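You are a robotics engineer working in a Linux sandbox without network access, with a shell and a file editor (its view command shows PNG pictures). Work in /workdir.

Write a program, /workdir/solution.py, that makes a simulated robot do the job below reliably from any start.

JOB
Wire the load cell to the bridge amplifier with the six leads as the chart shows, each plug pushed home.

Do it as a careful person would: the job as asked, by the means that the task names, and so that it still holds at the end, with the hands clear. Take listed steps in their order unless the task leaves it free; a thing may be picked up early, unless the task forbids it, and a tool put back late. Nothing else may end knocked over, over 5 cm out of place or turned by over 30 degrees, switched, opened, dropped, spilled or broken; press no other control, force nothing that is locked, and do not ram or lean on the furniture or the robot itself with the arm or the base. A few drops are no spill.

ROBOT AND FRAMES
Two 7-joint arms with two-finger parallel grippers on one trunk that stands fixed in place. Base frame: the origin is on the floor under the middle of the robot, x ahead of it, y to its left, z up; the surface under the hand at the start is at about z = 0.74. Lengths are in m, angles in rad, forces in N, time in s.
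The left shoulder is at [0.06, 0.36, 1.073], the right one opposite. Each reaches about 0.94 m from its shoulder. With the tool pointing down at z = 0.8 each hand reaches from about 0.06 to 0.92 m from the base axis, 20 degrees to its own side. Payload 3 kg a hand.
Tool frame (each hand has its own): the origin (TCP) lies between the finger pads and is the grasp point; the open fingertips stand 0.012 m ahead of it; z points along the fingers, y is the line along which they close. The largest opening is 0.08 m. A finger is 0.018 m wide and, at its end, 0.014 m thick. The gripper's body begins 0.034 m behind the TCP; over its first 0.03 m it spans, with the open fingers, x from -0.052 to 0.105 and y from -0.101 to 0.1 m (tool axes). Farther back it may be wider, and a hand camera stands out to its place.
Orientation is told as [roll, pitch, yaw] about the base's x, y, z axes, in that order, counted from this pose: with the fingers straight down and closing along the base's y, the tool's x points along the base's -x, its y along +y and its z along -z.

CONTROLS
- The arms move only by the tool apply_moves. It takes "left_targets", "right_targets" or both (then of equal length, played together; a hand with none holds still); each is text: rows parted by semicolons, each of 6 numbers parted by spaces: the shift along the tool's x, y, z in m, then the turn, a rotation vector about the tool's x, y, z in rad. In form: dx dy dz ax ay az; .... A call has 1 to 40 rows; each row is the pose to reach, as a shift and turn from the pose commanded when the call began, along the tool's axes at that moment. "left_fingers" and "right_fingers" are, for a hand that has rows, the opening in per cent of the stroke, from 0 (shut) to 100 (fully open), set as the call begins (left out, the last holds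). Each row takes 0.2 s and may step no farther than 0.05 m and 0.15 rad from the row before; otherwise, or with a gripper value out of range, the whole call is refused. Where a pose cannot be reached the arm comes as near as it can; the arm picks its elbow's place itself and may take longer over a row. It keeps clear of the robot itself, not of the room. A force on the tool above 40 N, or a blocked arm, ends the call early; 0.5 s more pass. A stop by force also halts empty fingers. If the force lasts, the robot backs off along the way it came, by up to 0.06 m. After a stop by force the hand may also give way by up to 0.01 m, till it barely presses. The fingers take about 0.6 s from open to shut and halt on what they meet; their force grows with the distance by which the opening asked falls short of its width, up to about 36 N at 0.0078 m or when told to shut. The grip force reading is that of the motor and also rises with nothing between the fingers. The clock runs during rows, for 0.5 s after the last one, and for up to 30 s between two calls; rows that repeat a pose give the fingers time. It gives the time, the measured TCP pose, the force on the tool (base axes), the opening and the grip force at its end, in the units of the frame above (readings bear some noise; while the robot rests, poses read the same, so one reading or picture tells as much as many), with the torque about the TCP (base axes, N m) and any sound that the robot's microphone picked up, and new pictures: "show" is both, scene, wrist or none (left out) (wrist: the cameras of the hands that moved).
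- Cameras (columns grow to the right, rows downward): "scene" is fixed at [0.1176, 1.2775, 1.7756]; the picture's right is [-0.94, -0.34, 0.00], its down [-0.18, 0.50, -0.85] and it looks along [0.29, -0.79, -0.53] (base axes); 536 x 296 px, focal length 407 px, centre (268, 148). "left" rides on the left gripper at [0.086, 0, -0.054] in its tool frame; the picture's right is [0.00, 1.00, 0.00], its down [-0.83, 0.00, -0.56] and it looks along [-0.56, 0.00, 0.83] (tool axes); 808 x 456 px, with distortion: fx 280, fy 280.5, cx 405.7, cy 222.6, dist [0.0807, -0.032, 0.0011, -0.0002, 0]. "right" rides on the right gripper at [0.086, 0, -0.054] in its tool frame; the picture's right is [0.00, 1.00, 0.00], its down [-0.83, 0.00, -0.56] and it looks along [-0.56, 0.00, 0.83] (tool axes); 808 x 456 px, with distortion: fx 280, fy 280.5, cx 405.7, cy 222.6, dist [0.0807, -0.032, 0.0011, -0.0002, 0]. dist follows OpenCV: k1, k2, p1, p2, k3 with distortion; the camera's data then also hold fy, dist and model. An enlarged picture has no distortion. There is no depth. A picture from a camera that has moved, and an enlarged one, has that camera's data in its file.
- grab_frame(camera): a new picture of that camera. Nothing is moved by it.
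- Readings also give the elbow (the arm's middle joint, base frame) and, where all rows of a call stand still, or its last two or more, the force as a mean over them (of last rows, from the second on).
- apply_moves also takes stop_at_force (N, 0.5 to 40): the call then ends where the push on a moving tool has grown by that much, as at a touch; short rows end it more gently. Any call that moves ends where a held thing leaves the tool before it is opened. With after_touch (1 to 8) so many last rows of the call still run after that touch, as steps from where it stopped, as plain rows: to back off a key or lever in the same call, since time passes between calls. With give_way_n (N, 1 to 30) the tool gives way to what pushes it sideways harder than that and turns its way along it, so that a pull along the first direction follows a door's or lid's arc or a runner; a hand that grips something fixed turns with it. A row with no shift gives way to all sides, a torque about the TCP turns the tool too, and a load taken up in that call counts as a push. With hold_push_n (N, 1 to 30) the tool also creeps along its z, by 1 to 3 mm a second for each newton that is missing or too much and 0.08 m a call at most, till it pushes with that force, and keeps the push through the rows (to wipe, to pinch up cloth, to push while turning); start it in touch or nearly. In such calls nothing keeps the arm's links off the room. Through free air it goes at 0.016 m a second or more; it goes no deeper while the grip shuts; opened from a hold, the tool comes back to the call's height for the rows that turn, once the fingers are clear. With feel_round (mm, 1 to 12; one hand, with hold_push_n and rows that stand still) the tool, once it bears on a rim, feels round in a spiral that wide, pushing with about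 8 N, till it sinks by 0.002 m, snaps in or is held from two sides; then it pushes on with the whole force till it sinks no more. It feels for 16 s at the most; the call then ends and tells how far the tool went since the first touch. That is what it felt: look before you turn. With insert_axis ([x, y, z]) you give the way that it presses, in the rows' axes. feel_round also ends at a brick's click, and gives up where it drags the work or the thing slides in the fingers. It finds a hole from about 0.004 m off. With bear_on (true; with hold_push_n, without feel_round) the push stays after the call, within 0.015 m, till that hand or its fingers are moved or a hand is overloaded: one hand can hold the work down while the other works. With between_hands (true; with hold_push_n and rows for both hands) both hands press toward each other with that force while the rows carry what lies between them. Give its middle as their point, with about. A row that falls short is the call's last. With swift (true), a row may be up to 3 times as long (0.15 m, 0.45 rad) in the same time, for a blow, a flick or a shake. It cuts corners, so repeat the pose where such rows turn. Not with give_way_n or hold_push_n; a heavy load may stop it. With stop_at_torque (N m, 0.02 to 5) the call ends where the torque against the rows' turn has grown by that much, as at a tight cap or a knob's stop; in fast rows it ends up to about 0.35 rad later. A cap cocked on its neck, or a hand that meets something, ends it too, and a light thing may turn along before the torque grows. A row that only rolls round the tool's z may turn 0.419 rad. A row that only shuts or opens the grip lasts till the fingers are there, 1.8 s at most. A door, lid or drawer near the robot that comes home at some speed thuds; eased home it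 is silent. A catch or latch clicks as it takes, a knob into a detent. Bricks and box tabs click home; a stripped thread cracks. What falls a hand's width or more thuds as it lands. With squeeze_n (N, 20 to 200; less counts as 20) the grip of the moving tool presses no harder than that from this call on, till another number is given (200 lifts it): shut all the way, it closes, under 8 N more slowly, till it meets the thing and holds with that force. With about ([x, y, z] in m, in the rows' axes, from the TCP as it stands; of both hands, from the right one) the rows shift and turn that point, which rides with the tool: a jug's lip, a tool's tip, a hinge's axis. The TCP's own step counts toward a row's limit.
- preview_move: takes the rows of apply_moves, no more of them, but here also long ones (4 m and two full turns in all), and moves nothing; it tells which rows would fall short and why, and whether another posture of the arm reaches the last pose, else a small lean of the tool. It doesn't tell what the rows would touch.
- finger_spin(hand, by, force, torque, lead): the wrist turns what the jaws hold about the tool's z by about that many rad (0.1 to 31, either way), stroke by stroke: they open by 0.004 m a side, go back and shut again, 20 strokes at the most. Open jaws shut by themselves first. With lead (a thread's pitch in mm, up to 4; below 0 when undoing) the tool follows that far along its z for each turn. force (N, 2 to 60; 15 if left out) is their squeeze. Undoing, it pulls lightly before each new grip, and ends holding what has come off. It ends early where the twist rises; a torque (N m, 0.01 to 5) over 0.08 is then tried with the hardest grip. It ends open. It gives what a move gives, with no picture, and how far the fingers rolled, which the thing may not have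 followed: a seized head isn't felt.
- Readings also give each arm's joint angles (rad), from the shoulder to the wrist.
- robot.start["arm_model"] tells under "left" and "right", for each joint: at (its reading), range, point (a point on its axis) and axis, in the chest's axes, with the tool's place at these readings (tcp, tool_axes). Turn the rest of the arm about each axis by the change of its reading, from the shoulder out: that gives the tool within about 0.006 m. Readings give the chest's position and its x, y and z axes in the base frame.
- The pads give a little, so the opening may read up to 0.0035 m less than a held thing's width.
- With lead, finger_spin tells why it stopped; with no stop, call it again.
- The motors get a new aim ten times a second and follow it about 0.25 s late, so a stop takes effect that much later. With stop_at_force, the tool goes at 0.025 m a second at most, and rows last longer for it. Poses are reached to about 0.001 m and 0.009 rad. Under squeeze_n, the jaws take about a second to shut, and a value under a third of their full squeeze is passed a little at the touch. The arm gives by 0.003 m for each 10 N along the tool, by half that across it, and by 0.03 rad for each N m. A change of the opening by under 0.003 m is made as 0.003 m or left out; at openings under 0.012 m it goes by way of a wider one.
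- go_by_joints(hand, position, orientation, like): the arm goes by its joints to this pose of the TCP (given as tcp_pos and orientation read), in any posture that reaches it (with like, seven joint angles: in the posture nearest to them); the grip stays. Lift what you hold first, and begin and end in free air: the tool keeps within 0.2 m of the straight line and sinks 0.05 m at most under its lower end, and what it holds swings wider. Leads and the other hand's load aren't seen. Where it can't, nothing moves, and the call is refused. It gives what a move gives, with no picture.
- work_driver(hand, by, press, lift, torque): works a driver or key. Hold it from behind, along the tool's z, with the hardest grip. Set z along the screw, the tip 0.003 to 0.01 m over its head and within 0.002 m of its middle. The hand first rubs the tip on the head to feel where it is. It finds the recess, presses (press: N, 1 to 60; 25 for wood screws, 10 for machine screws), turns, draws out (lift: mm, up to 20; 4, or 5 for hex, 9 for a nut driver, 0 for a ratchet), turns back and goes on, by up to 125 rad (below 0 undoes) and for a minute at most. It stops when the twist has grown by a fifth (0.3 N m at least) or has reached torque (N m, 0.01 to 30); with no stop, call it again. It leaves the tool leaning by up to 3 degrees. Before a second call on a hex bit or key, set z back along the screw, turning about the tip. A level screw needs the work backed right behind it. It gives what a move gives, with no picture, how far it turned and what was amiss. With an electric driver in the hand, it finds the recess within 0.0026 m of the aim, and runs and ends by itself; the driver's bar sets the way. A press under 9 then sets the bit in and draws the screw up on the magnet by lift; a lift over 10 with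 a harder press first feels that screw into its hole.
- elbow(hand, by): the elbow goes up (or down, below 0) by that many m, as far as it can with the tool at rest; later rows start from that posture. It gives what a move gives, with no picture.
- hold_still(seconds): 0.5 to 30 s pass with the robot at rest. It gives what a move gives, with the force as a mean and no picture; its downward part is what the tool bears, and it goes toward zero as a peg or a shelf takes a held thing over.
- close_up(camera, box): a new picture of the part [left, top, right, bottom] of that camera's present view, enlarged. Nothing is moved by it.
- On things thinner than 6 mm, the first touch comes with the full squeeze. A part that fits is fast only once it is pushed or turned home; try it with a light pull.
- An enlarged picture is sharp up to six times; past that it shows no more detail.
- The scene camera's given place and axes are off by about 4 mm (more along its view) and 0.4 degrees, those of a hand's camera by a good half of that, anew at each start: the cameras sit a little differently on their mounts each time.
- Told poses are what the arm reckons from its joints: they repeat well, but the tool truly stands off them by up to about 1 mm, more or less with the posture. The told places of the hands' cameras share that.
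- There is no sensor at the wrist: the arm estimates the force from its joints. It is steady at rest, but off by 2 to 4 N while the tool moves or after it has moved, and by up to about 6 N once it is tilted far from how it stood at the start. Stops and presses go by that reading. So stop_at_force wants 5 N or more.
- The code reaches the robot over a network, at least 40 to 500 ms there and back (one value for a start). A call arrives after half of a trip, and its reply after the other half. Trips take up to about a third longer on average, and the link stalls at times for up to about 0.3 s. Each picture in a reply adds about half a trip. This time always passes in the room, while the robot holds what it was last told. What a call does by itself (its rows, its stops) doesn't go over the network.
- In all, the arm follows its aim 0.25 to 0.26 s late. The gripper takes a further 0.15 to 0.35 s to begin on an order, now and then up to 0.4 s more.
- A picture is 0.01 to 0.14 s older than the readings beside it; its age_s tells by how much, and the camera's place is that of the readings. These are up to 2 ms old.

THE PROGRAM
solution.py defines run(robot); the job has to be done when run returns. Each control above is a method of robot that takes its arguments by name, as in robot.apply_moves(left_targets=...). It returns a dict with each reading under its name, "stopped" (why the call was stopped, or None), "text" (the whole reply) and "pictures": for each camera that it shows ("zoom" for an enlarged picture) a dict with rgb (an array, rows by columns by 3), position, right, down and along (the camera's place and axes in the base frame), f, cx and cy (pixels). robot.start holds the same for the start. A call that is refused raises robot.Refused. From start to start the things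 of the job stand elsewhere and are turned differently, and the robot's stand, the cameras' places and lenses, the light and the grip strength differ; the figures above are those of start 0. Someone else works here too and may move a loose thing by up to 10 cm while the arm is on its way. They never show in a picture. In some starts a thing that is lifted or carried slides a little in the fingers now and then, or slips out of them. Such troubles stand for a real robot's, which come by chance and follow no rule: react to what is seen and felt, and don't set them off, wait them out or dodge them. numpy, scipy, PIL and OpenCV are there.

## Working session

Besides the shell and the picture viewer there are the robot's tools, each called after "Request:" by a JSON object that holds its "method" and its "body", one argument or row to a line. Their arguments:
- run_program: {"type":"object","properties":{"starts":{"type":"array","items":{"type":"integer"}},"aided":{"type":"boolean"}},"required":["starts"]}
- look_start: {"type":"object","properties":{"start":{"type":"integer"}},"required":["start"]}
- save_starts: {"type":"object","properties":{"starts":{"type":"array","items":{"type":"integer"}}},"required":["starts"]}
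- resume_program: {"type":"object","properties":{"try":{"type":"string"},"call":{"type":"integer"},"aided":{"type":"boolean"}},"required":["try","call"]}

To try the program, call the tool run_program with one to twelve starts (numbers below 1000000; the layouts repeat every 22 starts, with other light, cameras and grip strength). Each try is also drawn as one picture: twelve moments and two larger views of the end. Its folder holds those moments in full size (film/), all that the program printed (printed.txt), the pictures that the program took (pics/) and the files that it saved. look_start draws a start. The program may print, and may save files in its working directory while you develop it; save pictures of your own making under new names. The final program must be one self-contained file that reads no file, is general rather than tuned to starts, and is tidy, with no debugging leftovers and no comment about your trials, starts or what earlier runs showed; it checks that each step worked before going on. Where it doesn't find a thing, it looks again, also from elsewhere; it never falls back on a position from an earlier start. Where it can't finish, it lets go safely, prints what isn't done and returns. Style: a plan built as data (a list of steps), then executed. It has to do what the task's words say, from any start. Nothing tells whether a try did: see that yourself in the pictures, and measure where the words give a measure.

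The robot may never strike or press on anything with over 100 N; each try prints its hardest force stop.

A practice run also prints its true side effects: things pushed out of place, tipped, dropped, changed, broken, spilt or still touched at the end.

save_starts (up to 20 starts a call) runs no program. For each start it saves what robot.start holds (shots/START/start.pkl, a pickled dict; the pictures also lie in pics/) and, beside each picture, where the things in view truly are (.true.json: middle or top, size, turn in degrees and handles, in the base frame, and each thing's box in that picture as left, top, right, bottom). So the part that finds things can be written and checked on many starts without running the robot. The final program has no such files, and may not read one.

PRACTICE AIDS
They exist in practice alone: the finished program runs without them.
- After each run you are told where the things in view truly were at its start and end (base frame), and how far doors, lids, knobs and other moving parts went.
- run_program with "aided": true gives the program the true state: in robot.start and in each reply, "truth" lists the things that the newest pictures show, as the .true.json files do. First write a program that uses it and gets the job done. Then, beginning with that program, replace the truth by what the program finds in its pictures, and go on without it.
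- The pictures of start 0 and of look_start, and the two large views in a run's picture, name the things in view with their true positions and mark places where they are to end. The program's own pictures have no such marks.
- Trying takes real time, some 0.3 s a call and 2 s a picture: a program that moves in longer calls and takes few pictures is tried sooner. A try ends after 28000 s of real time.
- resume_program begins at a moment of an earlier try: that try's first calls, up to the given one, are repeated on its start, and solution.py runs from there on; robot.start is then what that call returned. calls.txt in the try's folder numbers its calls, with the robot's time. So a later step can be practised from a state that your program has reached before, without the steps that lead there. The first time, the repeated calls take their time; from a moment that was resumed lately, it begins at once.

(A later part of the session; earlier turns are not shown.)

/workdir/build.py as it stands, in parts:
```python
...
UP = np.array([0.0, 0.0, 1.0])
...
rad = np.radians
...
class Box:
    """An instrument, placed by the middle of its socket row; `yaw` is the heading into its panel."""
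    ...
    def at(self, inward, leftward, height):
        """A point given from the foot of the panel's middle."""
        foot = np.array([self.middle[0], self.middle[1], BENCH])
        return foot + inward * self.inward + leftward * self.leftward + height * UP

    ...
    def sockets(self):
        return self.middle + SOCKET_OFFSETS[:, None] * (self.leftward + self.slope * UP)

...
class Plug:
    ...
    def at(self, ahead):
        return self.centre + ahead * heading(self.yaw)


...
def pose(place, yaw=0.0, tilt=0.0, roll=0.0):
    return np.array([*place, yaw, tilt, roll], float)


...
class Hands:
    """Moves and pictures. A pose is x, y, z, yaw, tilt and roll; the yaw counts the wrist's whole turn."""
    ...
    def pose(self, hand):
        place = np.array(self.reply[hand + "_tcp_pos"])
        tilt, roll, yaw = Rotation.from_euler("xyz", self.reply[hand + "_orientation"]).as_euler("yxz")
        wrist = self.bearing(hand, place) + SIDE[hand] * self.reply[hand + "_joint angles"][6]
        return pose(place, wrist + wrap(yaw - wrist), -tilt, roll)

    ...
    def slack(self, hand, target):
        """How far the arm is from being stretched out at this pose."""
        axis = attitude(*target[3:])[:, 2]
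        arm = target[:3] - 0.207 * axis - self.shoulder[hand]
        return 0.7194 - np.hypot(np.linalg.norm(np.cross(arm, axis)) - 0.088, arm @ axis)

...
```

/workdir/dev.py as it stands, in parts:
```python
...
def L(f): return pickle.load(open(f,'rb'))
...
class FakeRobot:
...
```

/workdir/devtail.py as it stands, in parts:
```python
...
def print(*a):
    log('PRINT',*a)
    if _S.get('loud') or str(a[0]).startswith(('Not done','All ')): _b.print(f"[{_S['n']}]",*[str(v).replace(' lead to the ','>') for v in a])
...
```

```bash
cd /workdir && cat pushes.py firsts.py t_push.py; grep -h -B3 "push.*SNAP" runs/029_start6/log.txt | grep -E "direct|push" | cut -c1-230 | head -40; for r in 030 031 032 033 034 035; do echo == $r; cat runs/${r}_*/log.txt | grep -v "real\|landing" | cut -c1-260 | tail -12; done
```

```text
import re,glob,sys
for f in sorted(glob.glob(f'/workdir/runs/{sys.argv[1]}*/log.txt')):
    out=[]
    for l in open(f):
        m=re.match(r'\[(\d+) \d+s\] (.*)',l)
        if not m: continue
        n,t=m.groups()
        if re.match(r'(red|blue|green|white|yellow|black) \[',t): col=t.split()[0]
        if t.startswith('direct'): out.append(f" | {n} {col[:3]}>{t.split()[1][0]}/{t.split()[2][1]}:")
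        if t.strip().startswith('push'):
            tr=re.findall(r'(-?[\d.]+):(-?\d+)',t)
            out.append((f"S{max(int(b) for a,b in tr)}" if 'SNAP' in t else f"x{tr[-1][0]}")+' ')
    print(f.split('/')[-2],''.join(out)[:int(sys.argv[2]) if len(sys.argv)>2 else 999])
import re,glob,sys
rows=[]
for f in sorted(glob.glob(f'/workdir/runs/{sys.argv[1]}*/log.txt')):
    first=False
    for l in open(f):
        m=re.match(r'\[(\d+) \d+s\] (.*)',l)
        if not m: continue
        n,t=m.groups()
        if re.match(r'(red|blue|green|white|yellow|black) \[',t): col=t.split()[0];two=t.count('<')
        if t.startswith('direct'): first=True;nm=f"{col[:3]}>{t.split()[1][0]}/{t.split()[2][1]}{two}"
        if t.startswith('lie'): lie=re.sub(r'\s+',' ',t[4:]);ln=n
        if t.strip().startswith('push') and first and int(n)<int(sys.argv[2]):
            first=False
            tr=re.findall(r'(-?[\d.]+):(-?\d+)',t)
            rows.append(('SNAP' in t,f"{f.split('/')[-2][9:]}@{ln} {nm} {lie[:-2]} "+' '.join(a+':'+b for a,b in tr[2:9])+' '+re.sub(r'\s+',' ',t[t.rindex('['):t.rindex(']')+1])))
for s in (True,False):
    print('SNAP' if s else 'NO')
    for a,b in rows:
        if a==s: print(b)
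def trial(job,hand,colour,name,lift=0.0006,side=0.0,dyaw=0.0,dtilt=0.0,comp=0.5,limit=22,every=1,back=True,index=None):
    h=job.hands
    if index is not None: job.socket=lambda c,n:index
    index=job.socket(colour,name)
    job.go(hand,job.hover(colour,name),speed=0.1)
    box,here=job.look_at(hand,name),h.pose(hand)
    fingers = here[:3] + corners([0, -0.02, -0.015], [0, 0.02, 0.03]) @ attitude(*here[3:]).T
    lie,score=held_plug(h.picture(hand,fingers),here)
    home=shifted(socket_pose(box,index,lie),lift*UP+side*box.leftward);inward=box.inward
    home=shifted(home,-0.03*dyaw*box.leftward);home[3]+=dyaw;home[4]+=dtilt;home=shifted(home,-0.031*dtilt*UP)
    S=box.sockets()[index]
    def tr():
        o=h.robot.grab_frame(camera=hand);t=[t for t in o['truth'] if t['name']==colour+' plug']
        if not t: return ''
        t=min(t,key=lambda t:np.linalg.norm(np.array(t['centre'])-S));c=np.array(t['centre'])
        A=np.array([inward,box.leftward,UP])
        p=h.pose(hand)
        return f"plug {(A@(c-S)*1000+[15,0,0]).round(1)} tilt {t.get('tilt')} yaw {((t.get('turn',t.get('yaw',0))-np.degrees(box.yaw))%180-90):.1f} inhand {(A@(c-p[:3])*1000).round(1)}"
    print('lie',np.r_[lie[:3] * 1000, np.degrees(lie[3])].round(1),'yaw',np.degrees(box.yaw).round(1))
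    job.go(hand, shifted(home, 0.02 * UP - (PIN + 0.008) * inward), shifted(home, -(PIN + 0.006) * inward), speed=0.05)
    if every: print('   ',tr())
    snaps,rest=h.heard.count('snap'),h.force(hand)
    h.move(hand, shifted(home, (0.003 - PIN) * inward), speed=0.012)
    A=np.array([inward,box.leftward,UP]);T=[]
    for k in range(24):
        miss=(home-h.pose(hand))[:3];gap,push=miss@inward,(rest-h.force(hand))@inward
        done=h.heard.count('snap')>snaps or gap<-0.006 or push>limit
        T.append(f"{gap*1000:.1f}:{push:.0f}")
        if every and (k%every==0 or done): print((-A@miss*1000).round(1),(A@(h.force(hand)-rest)).round(0),tr())
        if done: break
        h.move(hand, shifted(h.pose(hand), (0.002 if push < 7 else 0.0013) * inward + comp * miss[2] * UP))
    print(*([] if every else T),'SNAP' if h.heard.count('snap')>snaps else 'NO')
    if back:
        h.move(hand, shifted(h.pose(hand), -0.016 * inward), speed=0.008)
        h.move(hand, shifted(home, -(PIN + 0.012) * inward), speed=0.02)
[60 72s]   push 11.0:-0 8.4:1 7.9:4 6.5:4 4.3:5 3.5:8 3.0:11 2.0:14 1.7:17 1.3:19 NO [-19.1  -1.6   2.2] 0.0007
[77 89s]   push 11.8:3 9.7:4 8.6:7 6.6:6 5.0:8 4.5:10 4.0:13 3.2:15 2.5:18 0.7:14 -0.7:15 SNAP [-15.3  -2.7  -0.6] 0.0002
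[102 122s]   push 10.9:2 9.4:3 8.3:5 5.8:6 4.2:7 4.0:9 3.4:11 2.6:13 2.1:14 NO [-14.7   6.4   1.7] 0.0003
[120 140s]   push 11.5:3 9.7:3 8.2:5 7.5:7 5.0:6 3.9:9 3.6:10 3.1:12 1.9:14 0.7:14 0.2:15 -0.4:18 SNAP [-18.1   2.9  -3.6] 0.0003
[447 586s]   push 11.4:4 10.9:7 8.2:5 6.7:7 5.0:6 3.8:10 2.9:13 2.7:15 2.3:17 NO [-16.9  -0.4   2.3] -0.0
[469 608s]   push 11.1:-0 9.2:1 7.8:3 6.8:7 4.9:5 3.7:7 2.7:11 2.4:14 2.1:16 0.3:14 0.3:17 -1.5:15 -3.0:15 -3.1:17 -5.1:15 -6.9:15 SNAP [-15.1  -0.6   0.9] -0.0004
[478 626s] direct cell <left 0.487,-0.287 -106d/25 cost 0.30 tail 0.00 > 
[501 657s]   push 10.8:-1 9.3:2 8.0:2 6.8:5 4.4:3 3.0:5 2.1:9 1.1:12 1.0:13 0.3:13 -1.4:13 -2.8:13 SNAP [-13.1   4.6  -1. ] -0.0001
[530 696s]   push 10.7:1 9.1:2 7.6:2 5.9:3 3.3:5 2.5:8 2.2:9 1.6:11 1.4:12 -0.7:12 -2.0:12 SNAP [-11.9  -0.7  -0.2] 0.0
[585 761s]   push 11.9:2 10.6:4 8.8:5 6.9:5 5.8:10 5.3:12 5.0:13 4.0:16 4.0:18 3.3:19 NO [-19.4  -2.5   0.2] 0.0003
[603 779s]   push 11.6:0 9.3:1 8.1:2 7.0:5 5.0:5 3.1:7 2.4:10 2.1:12 1.7:13 0.8:17 0.6:18 -2.1:15 SNAP [-15.2  -2.1  -0.2] 0.0002
[655 847s]   push 10.8:-0 9.6:2 9.1:4 8.1:6 6.0:5 5.1:9 4.5:11 4.0:14 4.0:18 3.6:20 NO [-19.8   0.5   1.3] 0.0004
[673 865s]   push 11.1:1 9.7:3 8.6:6 6.1:6 5.2:7 3.9:11 3.7:13 3.3:15 2.8:19 2.5:20 1.9:21 -1.8:16 SNAP [-16.6   1.8  -0.8] 0.0005
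[678 871s] direct amplifier <left 0.650,0.200 -25d/25 cost 0.00 tail 0.00 > 
[700 898s]   push 10.4:0 9.0:0 7.5:3 5.7:4 3.9:4 2.7:7 1.1:11 1.0:12 -0.6:11 -2.1:13 -3.8:13 SNAP [-13.2   2.9   1.4] 0.0001
[727 938s]   push 11.2:0 9.5:3 7.6:5 6.7:7 4.2:6 3.4:8 2.7:10 2.2:12 1.6:14 NO [-14.2   2.   -0.6] 0.0004
[744 955s]   push 11.8:1 9.9:2 8.1:4 6.8:6 4.5:5 3.3:9 2.4:12 2.1:13 0.9:14 -0.7:13 -1.7:13 SNAP [-13.2   1.8  -0.2] 0.0004
[794 1024s]   push 13.8:7 11.8:6 10.6:9 10.2:11 NO [-10.5   0.7   0.3] 0.0005
[814 1043s]   push 13.0:5 12.1:9 10.9:7 9.2:8 8.7:11 8.3:13 8.0:14 7.1:18 6.9:18 6.0:19 4.5:20 3.2:19 1.4:16 -0.6:16 SNAP [-15.6   0.7  -1.3] 0.0003
== 030
[35 43s] PRINT [-11.3  -0.3  -0.1] [-1. -0. -0.] plug [-8.9 -1.   0.4] tilt 91 yaw -18.9 inhand [ 12.7  -0.4 -10. ]
[37 44s] PRINT [-9.6  0.2 -0.3] [-3.  1. -1.] plug [-6.9 -1.   0.4] tilt 90 yaw -11.9 inhand [13.  -1.  -9.8]
[39 45s] PRINT [-8.2  0.5 -0.4] [-5.  1. -1.] plug [-5.9 -1.   0.4] tilt 90 yaw -3.9 inhand [12.7 -1.3 -9.7]
[41 46s] PRINT [-6.6  0.3 -0.5] [-5.  1. -2.] plug [-3.9 -1.   0.4] tilt 90 yaw -0.9 inhand [13.  -1.1 -9.6]
[43 47s] PRINT [-4.6  0.3 -0.3] [-6.  0. -1.] plug [-1.9 -1.1  0.4] tilt 90 yaw -0.9 inhand [13.  -1.1 -9.8]
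[45 48s] PRINT [-3.9  0.4 -0.2] [-10.  -0.  -2.] plug [-0.9 -1.1  0.4] tilt 90 yaw 4.1 inhand [13.4 -1.2 -9.9]
[47 49s] PRINT [-3.7  0.4 -0.1] [-11.  -1.  -2.] plug [-0.9 -1.1  0.4] tilt 90 yaw 6.1 inhand [ 13.2  -1.2 -10. ]
[49 50s] PRINT [-2.8  0.4 -0.2] [-14.   0.  -1.] plug [-0.9 -1.1  0.4] tilt 90 yaw 8.1 inhand [12.3 -1.3 -9.9]
[51 51s] PRINT [-2.2  0.6 -0.1] [-17.  -1.  -1.] plug [ 0.1 -1.1  0.4] tilt 90 yaw 10.1 inhand [ 12.7  -1.5 -10. ]
[53 52s] PRINT [-0.5  0.5 -0.4] [-15.  -0.  -2.] plug [ 2.1 -1.1  0.4] tilt 90 yaw 10.1 inhand [13.  -1.4 -9.7]
[55 53s] PRINT [ 1.1  0.4 -0.2] [-14.  -1.  -2.] plug [ 3.1 -1.1  0.4] tilt 90 yaw 9.1 inhand [12.4 -1.3 -9.9]
[55 53s] PRINT SNAP
== 031
[79 91s] box amplifier [-0.0041  0.0007 -0.0001] -1.8178
[80 91s] PRINT lie [ 1.  -0.4  0.7  5.8] yaw -0.9
[89 100s] PRINT 15.0:13 14.1:14 11.8:12 11.8:14 11.4:18 9.2:15 9.0:18 8.8:22 NO
[91 104s] PRINT {'lift': 0.0002, 'dyaw': 0.03}
[94 106s] PRINT lie [1.  0.3 1.6 3. ] yaw -0.8
[96 110s] PRINT 19.1:25 NO
[98 113s] PRINT {'lift': 0.0002, 'dyaw': -0.03}
[101 114s] PRINT lie [-1.8  0.4 -3.6  5. ] yaw -0.9
[115 128s] PRINT 12.4:6 10.7:8 10.2:10 8.6:10 7.5:12 7.2:15 6.9:18 2.2:9 2.2:13 0.3:12 0.2:15 -0.2:19 -0.7:20 NO
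[117 133s] PRINT {'lift': -0.001}
[120 134s] PRINT lie [1.2 0.4 1.5 4. ] yaw -0.8
[128 143s] PRINT 14.5:10 13.5:11 12.2:12 11.7:13 10.5:14 9.4:16 9.2:19 NO
== 032
[47 57s] PRINT lie [ 0.8  0.3 -0.5 -3. ] yaw 0.9
[59 69s] PRINT 10.7:1 9.3:4 8.2:6 6.3:6 5.1:9 4.4:11 4.0:12 3.3:14 2.0:15 0.7:15 -0.6:16 SNAP
[60 72s]    ! None ['heard: pop']
[61 73s] PRINT {'index': 2}
[64 74s] PRINT lie [ 1.   0.1 -0.9 -4.5] yaw 0.9
[76 86s] PRINT 11.4:-1 9.8:0 8.6:3 6.7:2 5.1:5 3.9:9 3.5:11 3.1:14 1.8:14 0.9:14 -1.2:14 SNAP
[77 89s]    ! None ['heard: pop']
[78 91s] PRINT {'index': 1, 'dtilt': -0.04363323129985824}
[81 92s] PRINT lie [ 0.2  0.3 -0.5 -4.1] yaw 1.0
[93 104s] PRINT 10.8:0 9.7:4 8.7:7 6.9:5 5.3:7 4.2:12 3.8:13 3.5:14 2.0:14 0.8:15 -0.6:14 SNAP
[95 109s] PRINT {'index': 1, 'dtilt': 0.04363323129985824}
[96 110s]    ! stopped in row 3 (right hand): the held thing left the tool; the commanded pose is now the measured one []
== 033
[24 21s] green [<green 0.668,0.070 110d s0.67>, <green 0.711,0.085 109d s0.66>]
[24 21s] direct cell <right 0.669,0.068 110d/22 cost 0.29 tail 0.00 > 
[33 43s] box cell [ 0.0001  0.0018 -0.0008] 0.028
[36 44s] PRINT right cell (array([ 0.0005,  0.0001, -0.0012, -0.0067]), 0.6813096909015007)
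== 034
== 035
[51 62s] PRINT lever [-1.9  0.2 -1.6] p-0.8 E -40.7 -45.0 [-5. -0.  4.] -0.04 
[52 62s] PRINT lever [-1.1  0.4 -1.6] p0.4 E -41.2 -44.8 [-7. -0.  5.] -0.12 
[53 63s] PRINT lever [-0.8  0.4 -1.7] p1.1 E -41.8 -44.7 [-10.  -0.   6.] -0.14 
[54 64s] PRINT lever [-0.4  0.2 -2.2] p1.5 E -42.0 -45.2 [-14.  -0.   6.] -0.11 
[55 65s] PRINT lever [-0.3  0.2 -2.1] p2.1 E -42.6 -44.8 [-17.  -3.   8.] 0.16 
[56 66s] PRINT lever [-0.3  0.2 -2. ] p2.7 E -43.2 -44.4 [-21.  -2.   9.] 0.17 
[57 66s] PRINT lever [-0.1  0.2 -1.8] p3.5 E -43.8 -44.0 [-24.  -3.  11.] 0.10 
[58 67s] PRINT lever [ 0.9  0.3 -1.7] p4.4 E -43.9 -43.9 [-29.  -4.  12.] 0.33 
[59 68s] PRINT lever [ 2.1  0.2 -1.9] p5.1 E -43.7 -44.2 [-28.  -3.  12.] 0.25 
[60 69s] PRINT lever [ 4.5  0.1 -2.5] p6.3 E -43.2 -45.3 [-22.  -2.   9.] 0.06 
[63 72s] box amplifier [ 0.0023 -0.0004  0.0019] 0.6125
[63 72s] PRINT box moved [ 0.0023 -0.0004  0.0019] 0.6
```

```bash
cd /workdir && cat src/20_picture.py src/30_box.py
```

```text
# ---------------------------------------------------------------- pictures

class Picture:
    """A camera picture with the geometry that ties it to the base frame."""

    def __init__(self, data, error=np.zeros(6), tool=np.eye(3)):
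        """`error` is the camera's shift and turn on its mount, along the axes `tool`."""
        self.rgb = np.asarray(data["rgb"], np.float32)
        self.axes = Rotation.from_rotvec(tool @ error[3:]).apply([data["right"], data["down"], data["along"]])
        self.position = np.asarray(data["position"], float) + tool @ error[:3]
        self.hidden = np.zeros(self.rgb.shape[:2], np.uint8)
        self.f = np.array([data["f"], data.get("fy") or data["f"]], float)
        self.centre = np.array([data["cx"], data["cy"]], float)
        self.dist = np.zeros(5) if data.get("dist") is None else np.asarray(data["dist"], float)
        self.size = np.array(self.rgb.shape[1::-1])

    def pixels(self, points):
        """Pixel of each point; points that the lens cannot see fall far outside the picture."""
        local = (np.asarray(points, float) - self.position) @ self.axes.T
        depth = np.maximum(local[..., 2], 1e-4)
        x, y = local[..., 0] / depth, local[..., 1] / depth
        r2 = x * x + y * y
        if self.dist.any():
            k1, k2, p1, p2, k3 = self.dist
            gain = 1 + r2 * (k1 + r2 * (k2 + r2 * k3))
            x, y = (x * gain + 2 * p1 * x * y + p2 * (r2 + 2 * x * x),
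                    y * gain + p1 * (r2 + 2 * y * y) + 2 * p2 * x * y)
        return np.where((r2 < 3.0)[..., None], np.stack([x, y], -1) * self.f + self.centre, -1e4)

    def rays(self, pixels):
        matrix = np.array([[self.f[0], 0, self.centre[0]], [0, self.f[1], self.centre[1]], [0, 0, 1]])
        flat = cv2.undistortPointsIter(np.asarray(pixels, float).reshape(-1, 1, 2), matrix, self.dist,
                                       None, None, (3, 30, 1e-9)).reshape(-1, 2)
        return np.c_[flat, np.ones(len(flat))] @ self.axes

    def slide(self, points, origin, normal):
        """The points moved along their lines of sight into a plane."""
        sight = np.asarray(points, float) - self.position
        return self.position + sight * ((origin - self.position) @ normal / (sight @ normal))[..., None]

    def shows(self, points, margin=1):
        pixels = self.pixels(points)
        return ((pixels >= margin) & (pixels <= self.size - 1 - margin)).all(-1)

    def sample(self, points, layer=None):
        """Colours (or values of `layer`) at a two-dimensional array of points; 0 outside the picture."""
        return cv2.remap(self.rgb if layer is None else layer, self.pixels(points).astype(np.float32),
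                         None, cv2.INTER_LINEAR)

    def hide(self, corners):
        """Mark what lies behind the convex body with these corners as not seen."""
        blend = np.linspace(0, 1, 9)[:, None, None, None]
        pixels = self.pixels(corners[:, None] * blend + corners[None, :] * (1 - blend)).reshape(-1, 2)
        pixels = pixels[pixels[:, 0] > -9e3]
        if len(pixels) > 2:
            cv2.fillConvexPoly(self.hidden, cv2.convexHull(pixels.round().astype(np.int32)), 1)


def corners(low, high):
    return np.array([[x, y, z] for x in (low[0], high[0]) for y in (low[1], high[1]) for z in (low[2], high[2])])


def tool_pose(data):
    """Place and axes of the tool whose camera took this (not enlarged) picture."""
    axes = np.array([data["right"], data["down"], data["along"]]).T @ CAMERA_AXES
    return np.asarray(data["position"]) - axes @ CAMERA_MOUNT, axes


def mount_error(data, opening):
    """How a hand camera sits on its mount, from where it sees the edges of the finger pads."""
    picture, (place, axes) = Picture(data), tool_pose(data)
    shade = np.log(cv2.GaussianBlur(picture.rgb.mean(-1), (0, 0), 0.7) + 10)
    offsets = np.arange(-21, 21.1, 0.25)
    shifts = np.stack(np.meshgrid(offsets, offsets), -1).reshape(-1, 1, 2)
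    run = np.linspace(0.001, 0.013, 20)[:, None]
    marks, seen = [], []
    for side in (1, -1):
        corner = np.array([0.009, side * (opening / 2 + 0.0093), -0.0056])
        edges = np.r_[corner + run * [0, 0, 1], corner - [0, side * 0.001, 0] - run * [1, 0, 0]]
        finger, pad = (cv2.remap(shade, (picture.pixels(place + (edges + [0, side * d, 0]) @ axes.T) + shifts)
                                 .astype(np.float32), None, cv2.INTER_LINEAR) for d in (0.0007, -0.0007))
        score = np.sqrt((finger - pad).reshape(len(shifts), 2, -1).mean(-1).clip(0).prod(-1))
        marks.append(place + axes @ corner)
        seen.append(picture.pixels(marks[-1]) + np.average(shifts[:, 0], 0, (score - 0.85 * score.max()).clip(1e-12)))

    def residuals(error):
        return np.r_[(Picture(data, error, axes).pixels(marks) - seen).ravel() / 0.25, error[:3] / 0.002, error[3:] / 0.004]

    return least_squares(residuals, np.zeros(6), x_scale=0.001).x


def peaks(score, least, spacing):
    """Row and column of the local maxima over `least`, the highest first."""
    top = cv2.dilate(score, np.ones((spacing, spacing), np.uint8))
    found = np.argwhere((score >= top) & (score > least))
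    return found[np.argsort(-score[found[:, 0], found[:, 1]])]


# ---------------------------------------------------------------- the two instruments

SOCKET_OFFSETS = (2.5 - np.arange(6)) * SOCKET_PITCH


@dataclass
class Box:
    """An instrument, placed by the middle of its socket row; `yaw` is the heading into its panel."""
    name: str
    middle: np.ndarray
    yaw: float
    slope: float = 0.0

    @property
    def inward(self):
        return heading(self.yaw)

    @property
    def leftward(self):
        return heading(self.yaw + np.pi / 2)

    def at(self, inward, leftward, height):
        """A point given from the foot of the panel's middle."""
        foot = np.array([self.middle[0], self.middle[1], BENCH])
        return foot + inward * self.inward + leftward * self.leftward + height * UP

    def world(self, points):
        return self.at(0, 0, 0) + np.asarray(points) @ np.array([self.inward, self.leftward, UP])

    def local(self, points):
        return (np.asarray(points) - self.at(0, 0, 0)) @ np.array([self.inward, self.leftward, UP]).T

    def sockets(self):
        return self.middle + SOCKET_OFFSETS[:, None] * (self.leftward + self.slope * UP)

    def blocks(self):
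        """Low and high corners, in the box's frame, of the blocks that it is made of."""
        case = ([0, -BOX_WIDTH / 2, 0], [BOX_DEPTH, BOX_WIDTH / 2, BOX_HEIGHT[self.name]])
        if self.name == "cell":
            return np.array([case, ([0.037, -0.06, 0], [0.063, 0.09, 0.12]), ([0.02, -0.075, 0], [0.08, -0.013, 0.122])])
        return np.array([case, ([-0.013, -0.104, 0.074], [0, -0.082, 0.098])])

    def distance(self, points):
        local = self.local(points)
        return np.min([np.linalg.norm(np.maximum(low - local, local - high).clip(0), axis=-1) for low, high in self.blocks()], 0)


def socket_template(name, step):
    offsets = np.arange(-0.012, 0.01201, step)
    radius = np.hypot(*np.meshgrid(offsets, offsets))
    disc, panel = (1.0, 0.25) if name == "cell" else (0.5, 1.0)
    shade = np.select([radius < 0.0023, radius < SOCKET_RADIUS - 0.0008, radius < SOCKET_RADIUS], [0.2, disc, 0.15], panel)
    return cv2.GaussianBlur(shade.astype(np.float32), (0, 0), 1.0)


def find_box(picture, name):
    """Search a picture for a whole row of six sockets of this instrument."""
    step, level = 0.001, np.array([0, 0, BENCH + SOCKET_HEIGHT])
    template = socket_template(name, step)
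    ys, zs = np.arange(-0.6, 0.6, step), level[2] + np.arange(-0.024, 0.0241, step)
    spots = []
    for x in np.arange(0.60, 0.98, 0.015):
        grid = np.stack(np.broadcast_arrays(x, ys[None, :], zs[:, None]), -1)
        strip = picture.sample(grid)
        score = cv2.matchTemplate(strip[..., :2].mean(-1), template, cv2.TM_CCOEFF_NORMED)
        for row, column in peaks(score, 0.55, 15):
            patch = strip[row:row + len(template), column:column + len(template)]
            panel = np.median(patch[:, [0, -1]].reshape(-1, 3), axis=0)
            if patch.sum(-1).min() > 0 and (panel[2] > 1.4 * panel[0]) == (name == "cell"):
                spot = grid[row + len(template) // 2, column + len(template) // 2]
                spots.append([*picture.slide(spot, level, UP), score[row, column]])
    if len(spots) < 6:
        return None
    spots = np.array(spots)
    apart = np.linalg.norm(spots[:, None, :3] - spots[None, :, :3], axis=-1)
    spots = spots[~((apart < 0.012) & (spots[None, :, 3] > spots[:, None, 3])).any(1)]
    best, best_score = None, 3.0
    for first in spots[:, :3]:
        for last in spots[:, :3]:
            span = first - last
            if abs(np.linalg.norm(span) / (5 * SOCKET_PITCH) - 1) > 0.09 or span[1] < 1.5 * abs(span[0]):
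                continue
            miss = np.linalg.norm(np.linspace(first, last, 6)[:, None] - spots[None, :, :3], axis=-1)
            score = np.where(miss < 0.004, spots[:, 3], 0).max(1).sum()
            if score > best_score:
                scale = 5 * SOCKET_PITCH / np.linalg.norm(span)
                middle = picture.position + ((first + last) / 2 - picture.position) * scale
                best, best_score = Box(name, middle, np.arctan2(-span[0], span[1])), score
    return best


def vacant(picture, box, index):
    """Whether the picture plainly shows this socket with no plug in it."""
    offsets = np.arange(-9, 10) * 0.001
    patch = picture.sample(box.sockets()[index] + offsets[None, :, None] * box.leftward + offsets[:, None, None] * UP)
    return cv2.matchTemplate(patch[..., :2].mean(-1), socket_template(box.name, 0.001)[5:-5, 5:-5], cv2.TM_CCOEFF_NORMED).max() > 0.67


def find_ring(picture, box, guess, reach):
    """Middle of the socket ring near `guess` on the panel, or None; a plug may hide a part of it."""
    step = 0.00025
    offsets = np.arange(-reach - 0.012, reach + 0.012, step)
    grid = guess + offsets[None, :, None] * box.leftward + offsets[:, None, None] * UP
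    if not picture.shows(guess + 0.011 * np.array([box.leftward, -box.leftward, UP, -UP])).all():
        return None
    colour = np.log(cv2.GaussianBlur(picture.sample(grid), (0, 0), 1.2) + 8)
    panel = colour[..., 2] - colour[..., 0] if box.name == "cell" else colour.mean(-1)
    slope = np.stack(np.gradient(panel)[::-1], -1)
    slope /= np.linalg.norm(slope, axis=-1, keepdims=True) + 0.02
    span = np.arange(-44, 45) * step
    outward = np.stack(np.meshgrid(span, span), -1)
    radius = np.linalg.norm(outward, axis=-1, keepdims=True) + 1e-9
    weight = np.exp(-0.5 * ((radius - SOCKET_RADIUS) / 0.0003) ** 2)
    score = cv2.matchTemplate(slope.astype(np.float32), (outward / radius * weight / weight.sum()).astype(np.float32),
                              cv2.TM_CCORR)
    if score.max() < 0.3:
        return None
    row, column = ndimage.center_of_mass(np.maximum(score - 0.85 * score.max(), 0))
    return guess + (offsets[44] + column * step) * box.leftward + (offsets[44] + row * step) * UP


def fit_box(box, pictures, reach=0.006):
    """The box's place fitted to the socket rings that the pictures show near it, or None."""
    seen = [(picture, index, ring) for picture in pictures for index, socket in enumerate(box.sockets())
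            for ring in [find_ring(picture, box, socket, reach)] if ring is not None]
    if len({index for _, index, _ in seen}) < 3:
        return None

    def misses(x):
        sockets = Box(box.name, x[:3], x[3], x[4]).sockets()
        return np.array([np.cross(unit(ring - picture.position), sockets[index] - picture.position)
                         for picture, index, ring in seen])

    def residuals(x):
        return np.r_[misses(x).ravel() / 0.0002, (x[2] - BENCH - SOCKET_HEIGHT) / 0.003, x[4] / 0.004]

    x = least_squares(residuals, np.r_[box.middle, box.yaw, box.slope], loss="soft_l1", x_scale=0.001).x
    if np.median(np.linalg.norm(misses(x), axis=1)) > 0.001:
        return None
    return Box(box.name, x[:3], x[3], x[4])
```

```bash
cd /workdir && python pushes.py 029 700; python pushes.py 022 900; python pushes.py 02[3-8] 900
```

```text
029_start1  | 66 gre>c/r:x4.0 x2.7 x3.2 S22  | 149 gre>a/r:S10  | 175 whi>c/r:x1.8 S14  | 223 whi>a/r:x-4.4 x-6.3 x-7.4 x-6.9  | 332 whi>a/r:x-1.1 x-5.1 x-7.6 S18  | 424 blu>a/r:x2.8 x3.3  | 584 red>a/l: | 634 yel>c/l:S8  | 661 yel>a/r: | 747 blu>c/l: | 864 red>a/r:
029_start10  | 28 gre>c/r:S13  | 60 gre>a/r:S11  | 113 whi>a/r:S13  | 149 whi>c/r:S13  | 179 blu>a/r:S10  | 211 blu>c/r:x1.2 x3.1 x3.3 S18  | 285 bla>c/l: | 318 bla>a/r:S13  | 347 bla>c/r:x2.5 x2.8 x1.3 S19  | 424 red>c/l:S8  | 456 red>a/l:S14  | 497 yel>c/r:S11  | 526 yel>a/r:x2.6 x-1.9 
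029_start13  | 78 gre>c/l:x2.4 x10.8 x14.9 x12.9  | 156 gre>c/l: | 233 whi>c/r:x2.9  | 288 whi>a/r:x-6.7 x-7.9 x-7.6 x-6.9  | 399 whi>c/l: | 425 whi>c/l: | 432 blu>c/r:x-0.8 x-0.3  | 505 blu>c/l:x19.7 x16.9 x19.9 x15.7  | 575 blu>c/l: | 648 blu>a/r: | 665 bla>c/r:x3.6 x4.5 x14.0 S20  | 737 bla>a/r:S13  | 783 red>c/l: | 861 yel>c/l: | 883 yel>a/r:x3.8 x3.4 x1.9 S19  | 957 yel>c/r: | 1015 gre>c/l: | 1035 gre>c/l: | 1054 gre>c/l: | 1077 gre>c/r: | 1082 whi>c/l:x15.3 x14.9 x18.1 x16.2  | 1136 whi>a/r:x-4.8 x-6.2 x-5.8 x-7.7  | 1233 whi>c/l: | 1242 whi>c/l: | 1275 blu>c/r:x12.0 x3.2 x2.8 x-6.3  | 1369 blu>c/l:x13.6 x9.8 x-1.7  | 1447 bla>c/r: | 1494 red>c/l: | 1549 yel>c/r:
029_start16  | 51 gre>c/r:S12  | 92 gre>a/r:S9  | 117 whi>c/r:x4.6 x3.0 x10.9 x11.0  | 200 whi>c/r:x1.8 S16  | 248 whi>a/r:x3.0 x11.2 x-7.1 x-6.5  | 335 whi>a/r:x11.8 x10.6 x11.4 x11.6  | 395 whi>a/r: | 402 blu>a/r:x3.4 x2.9 S19  | 464 blu>c/r: | 489 blu>c/r: | 513 blu>c/l:S13  | 560 bla>c/r:S12  | 591 bla>a/l:x1.3 x10.2 x-7.1 x-8.1  | 688 bla>a/l:x4.0 x-0.9 x-6.9 x-8.0  | 791 bla>a/l:x3.8 x0.2 x-6.0 x-7.3  | 892 bla>a/l:x2.3 x1.5 x-2.3 x-6.0  | 998 red>c/l: | 1026 red>c/l: | 1053 red>c/l: | 1080 red>c/l: | 1088 yel>c/l:S9  | 1135 yel>a/r: | 1144 yel>a/r:S10  | 1212 whi>a/r: | 1252 bla>a/l:x12.6 x9.2 x9.5 x11.7  | 1336 red>c/l:
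029_start2  | 15 gre>c/r:x10.7 x18.1 x2.8 S21  | 78 gre>a/r:x3.4  | 120 gre>a/r: | 134 gre>a/r: | 148 gre>a/r: | 155 whi>a/r:x2.0 x-2.0 x-5.2 S17  | 246 whi>c/l:S6  | 272 blu>a/r:x3.1 x-0.2 x-5.9 S17  | 376 blu>c/l:x4.4 x4.4 x11.3 S16  | 444 bla>c/r:x2.0 x1.5 x1.6 S20  | 524 bla>a/l:x1.1 x-4.0  | 643 red>a/r:x-0.3 x-7.6 x-6.5 x-7.2  | 745 red>c/l:S11  | 777 red>a/l:x0.6 x-7.9 x-6.4 x-6.5  | 885 red>a/l:x11.4 x11.4 x11.5 x11.4  | 944 red>a/l:x9.0 x12.2 x12.5 x12.2  | 996 yel>c/r:S11  | 1042 yel>a/r:x1.7 x-0.0 x13.8 S16  | 1127 gre>a/r:x4.3 x3.5 x-6.8 x-7.4  | 1230 gre>a/r:x2.4 x13.8 x-4.6 x-6.1  | 1315 gre>a/r:x2.6 x10.7 x-6.1 x-6.0  | 1402 gre>a/r:x-0.3 x11.6 x-6.7 x-7.7  | 1543 red>a/l:x9.5 x9.5 x10.7
029_start20  | 57 gre>c/r:x15.0 x8.2 x3.9 x10.8  | 124 gre>c/l:S10  | 164 gre>a/r:x3.5 x4.8 x-0.2 S20  | 241 whi>c/r:x4.2 x3.0 x2.9 S18  | 319 whi>a/r:x-6.7 x-6.7 x-6.1 x-7.1  | 422 whi>a/r:x-2.3 x-6.8 x11.9 x11.1  | 506 whi>a/r:x-3.7 x-0.1 x-6.1 x-6.1  | 605 whi>a/r:x-7.4 x13.6 x-6.4 x-6.5  | 694 blu>a/r:x1.2 x-0.1  | 755 blu>a/r:x17.3 x15.2 x13.3  | 809 blu>c/l: | 847 bla>c/r:x3.2 x2.4 x1.3 S17  | 925 bla>a/r:S10  | 949 red>c/l:S9  | 993 red>a/r:x-1.6 x-6.4  | 1081 yel>a/r: | 1247 blu>a/r: | 1301 red>a/r: | 1380 yel>a/r:
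029_start21  | 51 gre>c/r:S10  | 79 gre>a/r:x3.6 x3.1  | 210 gre>a/r: | 277 blu>a/r: | 436 red>a/l:x1.4 x0.1 x6.6  | 562 yel>a/r: | 868 blu>c/r: | 980 bla>c/r: | 1059 red>a/r:
029_start5  | 90 gre>c/r:x0.6 x1.1 x2.7 S17  | 172 gre>a/r:S15  | 198 whi>c/r:S9  | 228 whi>a/r:S11  | 311 blu>c/l: | 326 blu>c/l: | 392 blu>c/l: | 410 bla>c/r:x2.5 x2.1  | 479 bla>c/l:x16.7 x13.6  | 533 bla>a/r: | 562 bla>c/r: | 589 red>c/l:S13  | 617 red>a/r:x4.7 x-0.1 x2.5 x-2.1  | 717 red>a/r:x2.3 x-2.5 x-1.3 S16  | 807 yel>c/r: | 834 yel>c/l:S10  | 861 yel>a/r:x2.1 x2.0 S18  | 955 blu>c/l: | 997 blu>a/r: | 1006 blu>a/r: | 1038 blu>a/r:
029_start6  | 15 gre>a/r:x2.4 x16.4 x1.3 S18  | 82 gre>c/l:x2.1 S18  | 125 whi>a/r:x1.5 x-6.6 x-6.4 x-6.9  | 226 whi>a/r:x-3.2 x-6.9  | 295 whi>c/r:x3.0 x15.5 x13.1 x16.2  | 376 whi>c/r: | 411 blu>a/r:x3.3 x2.3 S17  | 478 blu>c/l:S13  | 506 bla>a/r:S12  | 535 bla>c/r:x2.4 x1.8 x3.3 S18  | 608 red>c/l:x1.5 x11.8 x3.6 S21  | 678 red>a/l:S13  | 705 yel>c/l:x1.6 S14  | 749 yel>a/r:x3.4 x5.1 x10.2 S20  | 837 whi>c/l: | 867 whi>c/l:
029_start9  | 55 gre>a/r:S11  | 83 gre>c/r:x1.8 x0.7 x1.4 S19  | 183 whi>c/l:S8  | 212 whi>a/r:x0.6 x-6.4 x-6.7 x-6.6  | 312 whi>a/r: | 334 whi>a/r:x0.2 x-6.1 x-6.0 x-7.0  | 449 blu>a/r: | 508 bla>c/r: | 561 red>c/l:S13  | 591 red>a/l: | 639 yel>c/l: | 913 red>a/l: | 986 yel>c/l:
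022_start4  | 15 gre>a/r:x-3.4  | 47 gre>c/l:x1.5  | 75 whi>a/r:x0.6  | 115 whi>c/r:x0.5  | 160 blu>a/r:x-4.2  | 195 blu>c/r:x-3.4  | 229 bla>a/r:x0.1  | 257 bla>c/r:x-0.0  | 285 red>c/l:x-3.6  | 318 red>a/l:x0.0  | 344 yel>c/l:x-1.5  | 374 yel>a/r:x-0.9 
022_start8  | 15 gre>a/r:x-2.1  | 46 gre>c/l:x-0.6  | 74 whi>a/r:x-3.1  | 105 whi>c/l:x4.1  | 134 blu>a/r:x-3.7  | 181 blu>c/l:x-1.3  | 210 bla>a/r:x-1.9  | 241 bla>c/r:x-3.7  | 270 red>c/l:x-3.0  | 303 red>a/l:x-3.5  | 333 yel>c/l:x-4.0  | 368 yel>a/l:x-2.3 
023_start8 
024_start8 
025_start8 
026_start0 
026_start11 
026_start13 
026_start3 
026_start5 
026_start7 
027_start7 
028_start7 
```

```bash
cd /workdir && cat kin.py | head -60; cat > /tmp/a.py <<'E'
from dev import *
B=L('/workdir/sv/boxes.pkl')
for i in range(22):
    b=B[i]; b={k:(Box(**v) if isinstance(v,dict) else v) for k,v in b.items()}
    a=b['amplifier'];h=Hands(FakeRobot(i));s=h.shoulder['left']
    d=[np.linalg.norm(a.at(0.012,y,0.107)-s) for y in (0.1,0.05,0,-0.05)]
    red=[h.slack('left',pose(a.sockets()[0]-0.024*a.inward+0.01*UP,a.yaw,rad(t))) for t in (25,35,45,60)]
    print(i,a.middle[:2].round(3),np.degrees(a.yaw).round(0),'sh',s.round(3),'top dist',np.round(d,3),'red slack',np.round(red,3))
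E
python /tmp/a.py
```

```text
import numpy as np, pickle
from scipy.spatial.transform import Rotation as Rot
from scipy.optimize import least_squares
AM=pickle.load(open('/workdir/shots/0/start.pkl','rb'))['arm_model']
def fk(h,q):
    m=AM[h];R=np.eye(3);t=np.array([0,0,1.073]);P=[]
    for a,p,d in zip(m['axis'],m['point'],np.asarray(q)-m['at']):
        p=np.array(p);P.append(t+R@p)
        Q=Rot.from_rotvec(np.array(a)*d).as_matrix();t=t+R@(p-Q@p);R=R@Q
    return t+R@m['tcp'],R@np.array(m['tool_axes']).T,P
def ik(h,p,R,q0=None):
    m=AM[h];lo,hi=np.array(m['range']).T
    def f(q):
        a,B,_=fk(h,q);return np.r_[a-p,0.2*Rot.from_matrix(B@R.T).as_rotvec()]
    r=least_squares(f,m['at'] if q0 is None else q0,bounds=(lo,hi),max_nfev=60);return r.x,np.linalg.norm(r.fun)Traceback (most recent call last):
  File "/tmp/a.py", line 4, in <module>
    b=B[i]; b={k:(Box(**v) if isinstance(v,dict) else v) for k,v in b.items()}
      ~^^^
KeyError: 0
```

```bash
cd /workdir && cat > /tmp/a.py <<'E'
from dev import *
B=L('/workdir/sv/boxes.pkl')
print(list(B.items())[:2])
for i in range(22):
    a=B[i,'amplifier']
    a=a if isinstance(a,Box) else Box('amplifier',*a)
    h=Hands(FakeRobot(i));s=h.shoulder['left']
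    d=[np.linalg.norm(a.at(0.012,y,0.107)-s) for y in (0.1,0.05,0,-0.05)]
    red=[h.slack('left',pose(a.sockets()[0]-0.024*a.inward+0.01*UP,a.yaw,rad(t))) for t in (25,35,45,60)]
    print(i,a.middle[:2].round(3),np.degrees(a.yaw).round(0),'sh',s.round(3),'top dist',np.round(d,3),'red slack',np.round(red,3))
E
python /tmp/a.py
```

```text
[((0, 'cell'), (array([0.7429, 0.0623, 0.7807]), np.float64(0.09097067357480859))), ((0, 'amplifier'), (array([ 0.7537, -0.2015,  0.7808]), np.float64(0.05506175075695303)))]
0 [ 0.754 -0.202] 3.0 sh [0.06  0.36  1.073] top dist [0.868 0.898 0.929 0.962] red slack [0.044 0.058 0.068 0.074]
1 [ 0.759 -0.159] 0.0 sh [0.06  0.36  1.073] top dist [0.855 0.881 0.909 0.938] red slack [0.065 0.079 0.089 0.095]
2 [ 0.751 -0.117] -1.0 sh [0.06  0.36  1.073] top dist [0.831 0.854 0.88  0.907] red slack [0.093 0.107 0.116 0.121]
3 [ 0.737 -0.229] 3.0 sh [0.06  0.36  1.073] top dist [0.87  0.901 0.934 0.968] red slack [0.04  0.054 0.063 0.069]
4 [ 0.806 -0.163] 6.0 sh [0.06  0.36  1.073] top dist [0.888 0.916 0.947 0.979] red slack [0.026 0.041 0.05  0.057]
5 [ 0.796 -0.211] -4.0 sh [0.06  0.36  1.073] top dist [0.919 0.943 0.968 0.996] red slack [0.003 0.019 0.029 0.035]
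6 [ 0.806 -0.145] 1.0 sh [0.06  0.36  1.073] top dist [0.887 0.912 0.938 0.967] red slack [0.034 0.049 0.059 0.065]
7 [ 0.732 -0.159] -2.0 sh [0.06  0.36  1.073] top dist [0.837 0.861 0.888 0.917] red slack [0.085 0.099 0.109 0.114]
8 [ 0.741 -0.102] -8.0 sh [0.06  0.36  1.073] top dist [0.827 0.844 0.864 0.886] red slack [0.104 0.119 0.127 0.129]
9 [ 0.713 -0.191] 1.0 sh [0.06  0.36  1.073] top dist [0.834 0.863 0.893 0.925] red slack [0.081 0.095 0.104 0.11 ]
10 [ 0.757 -0.161] -0.0 sh [0.06  0.36  1.073] top dist [0.855 0.881 0.908 0.938] red slack [0.065 0.079 0.089 0.095]
11 [ 0.807 -0.216] -5.0 sh [0.06  0.36  1.073] top dist [0.931 0.954 0.979 1.007] red slack [-0.009  0.007  0.017  0.023]
12 [ 0.734 -0.123] -1.0 sh [0.06  0.36  1.073] top dist [0.819 0.843 0.869 0.898] red slack [0.104 0.118 0.127 0.132]
13 [ 0.765 -0.222] 2.0 sh [0.06  0.36  1.073] top dist [0.889 0.919 0.95  0.983] red slack [0.023 0.037 0.047 0.053]
14 [ 0.783 -0.104] -8.0 sh [0.06  0.36  1.073] top dist [0.863 0.88  0.899 0.92 ] red slack [0.067 0.083 0.091 0.094]
15 [ 0.751 -0.153] 1.0 sh [0.06  0.36  1.073] top dist [0.845 0.871 0.899 0.929] red slack [0.074 0.089 0.098 0.104]
16 [ 0.733 -0.147] 2.0 sh [0.06  0.36  1.073] top dist [0.825 0.852 0.881 0.912] red slack [0.093 0.107 0.116 0.122]
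17 [ 0.759 -0.138] -3.0 sh [0.06  0.36  1.073] top dist [0.85  0.873 0.898 0.924] red slack [0.074 0.089 0.099 0.104]
18 [ 0.745 -0.117] -5.0 sh [0.06  0.36  1.073] top dist [0.832 0.852 0.875 0.9  ] red slack [0.095 0.11  0.119 0.122]
19 [ 0.74  -0.268] 7.0 sh [0.06  0.36  1.073] top dist [0.889 0.924 0.96  0.998] red slack [0.011 0.024 0.032 0.038]
20 [ 0.785 -0.201] -9.0 sh [0.06  0.36  1.073] top dist [0.912 0.932 0.954 0.978] red slack [0.014 0.03  0.04  0.045]
21 [ 0.725 -0.272] -3.0 sh [0.06  0.36  1.073] top dist [0.896 0.924 0.954 0.986] red slack [0.019 0.034 0.043 0.05 ]
```

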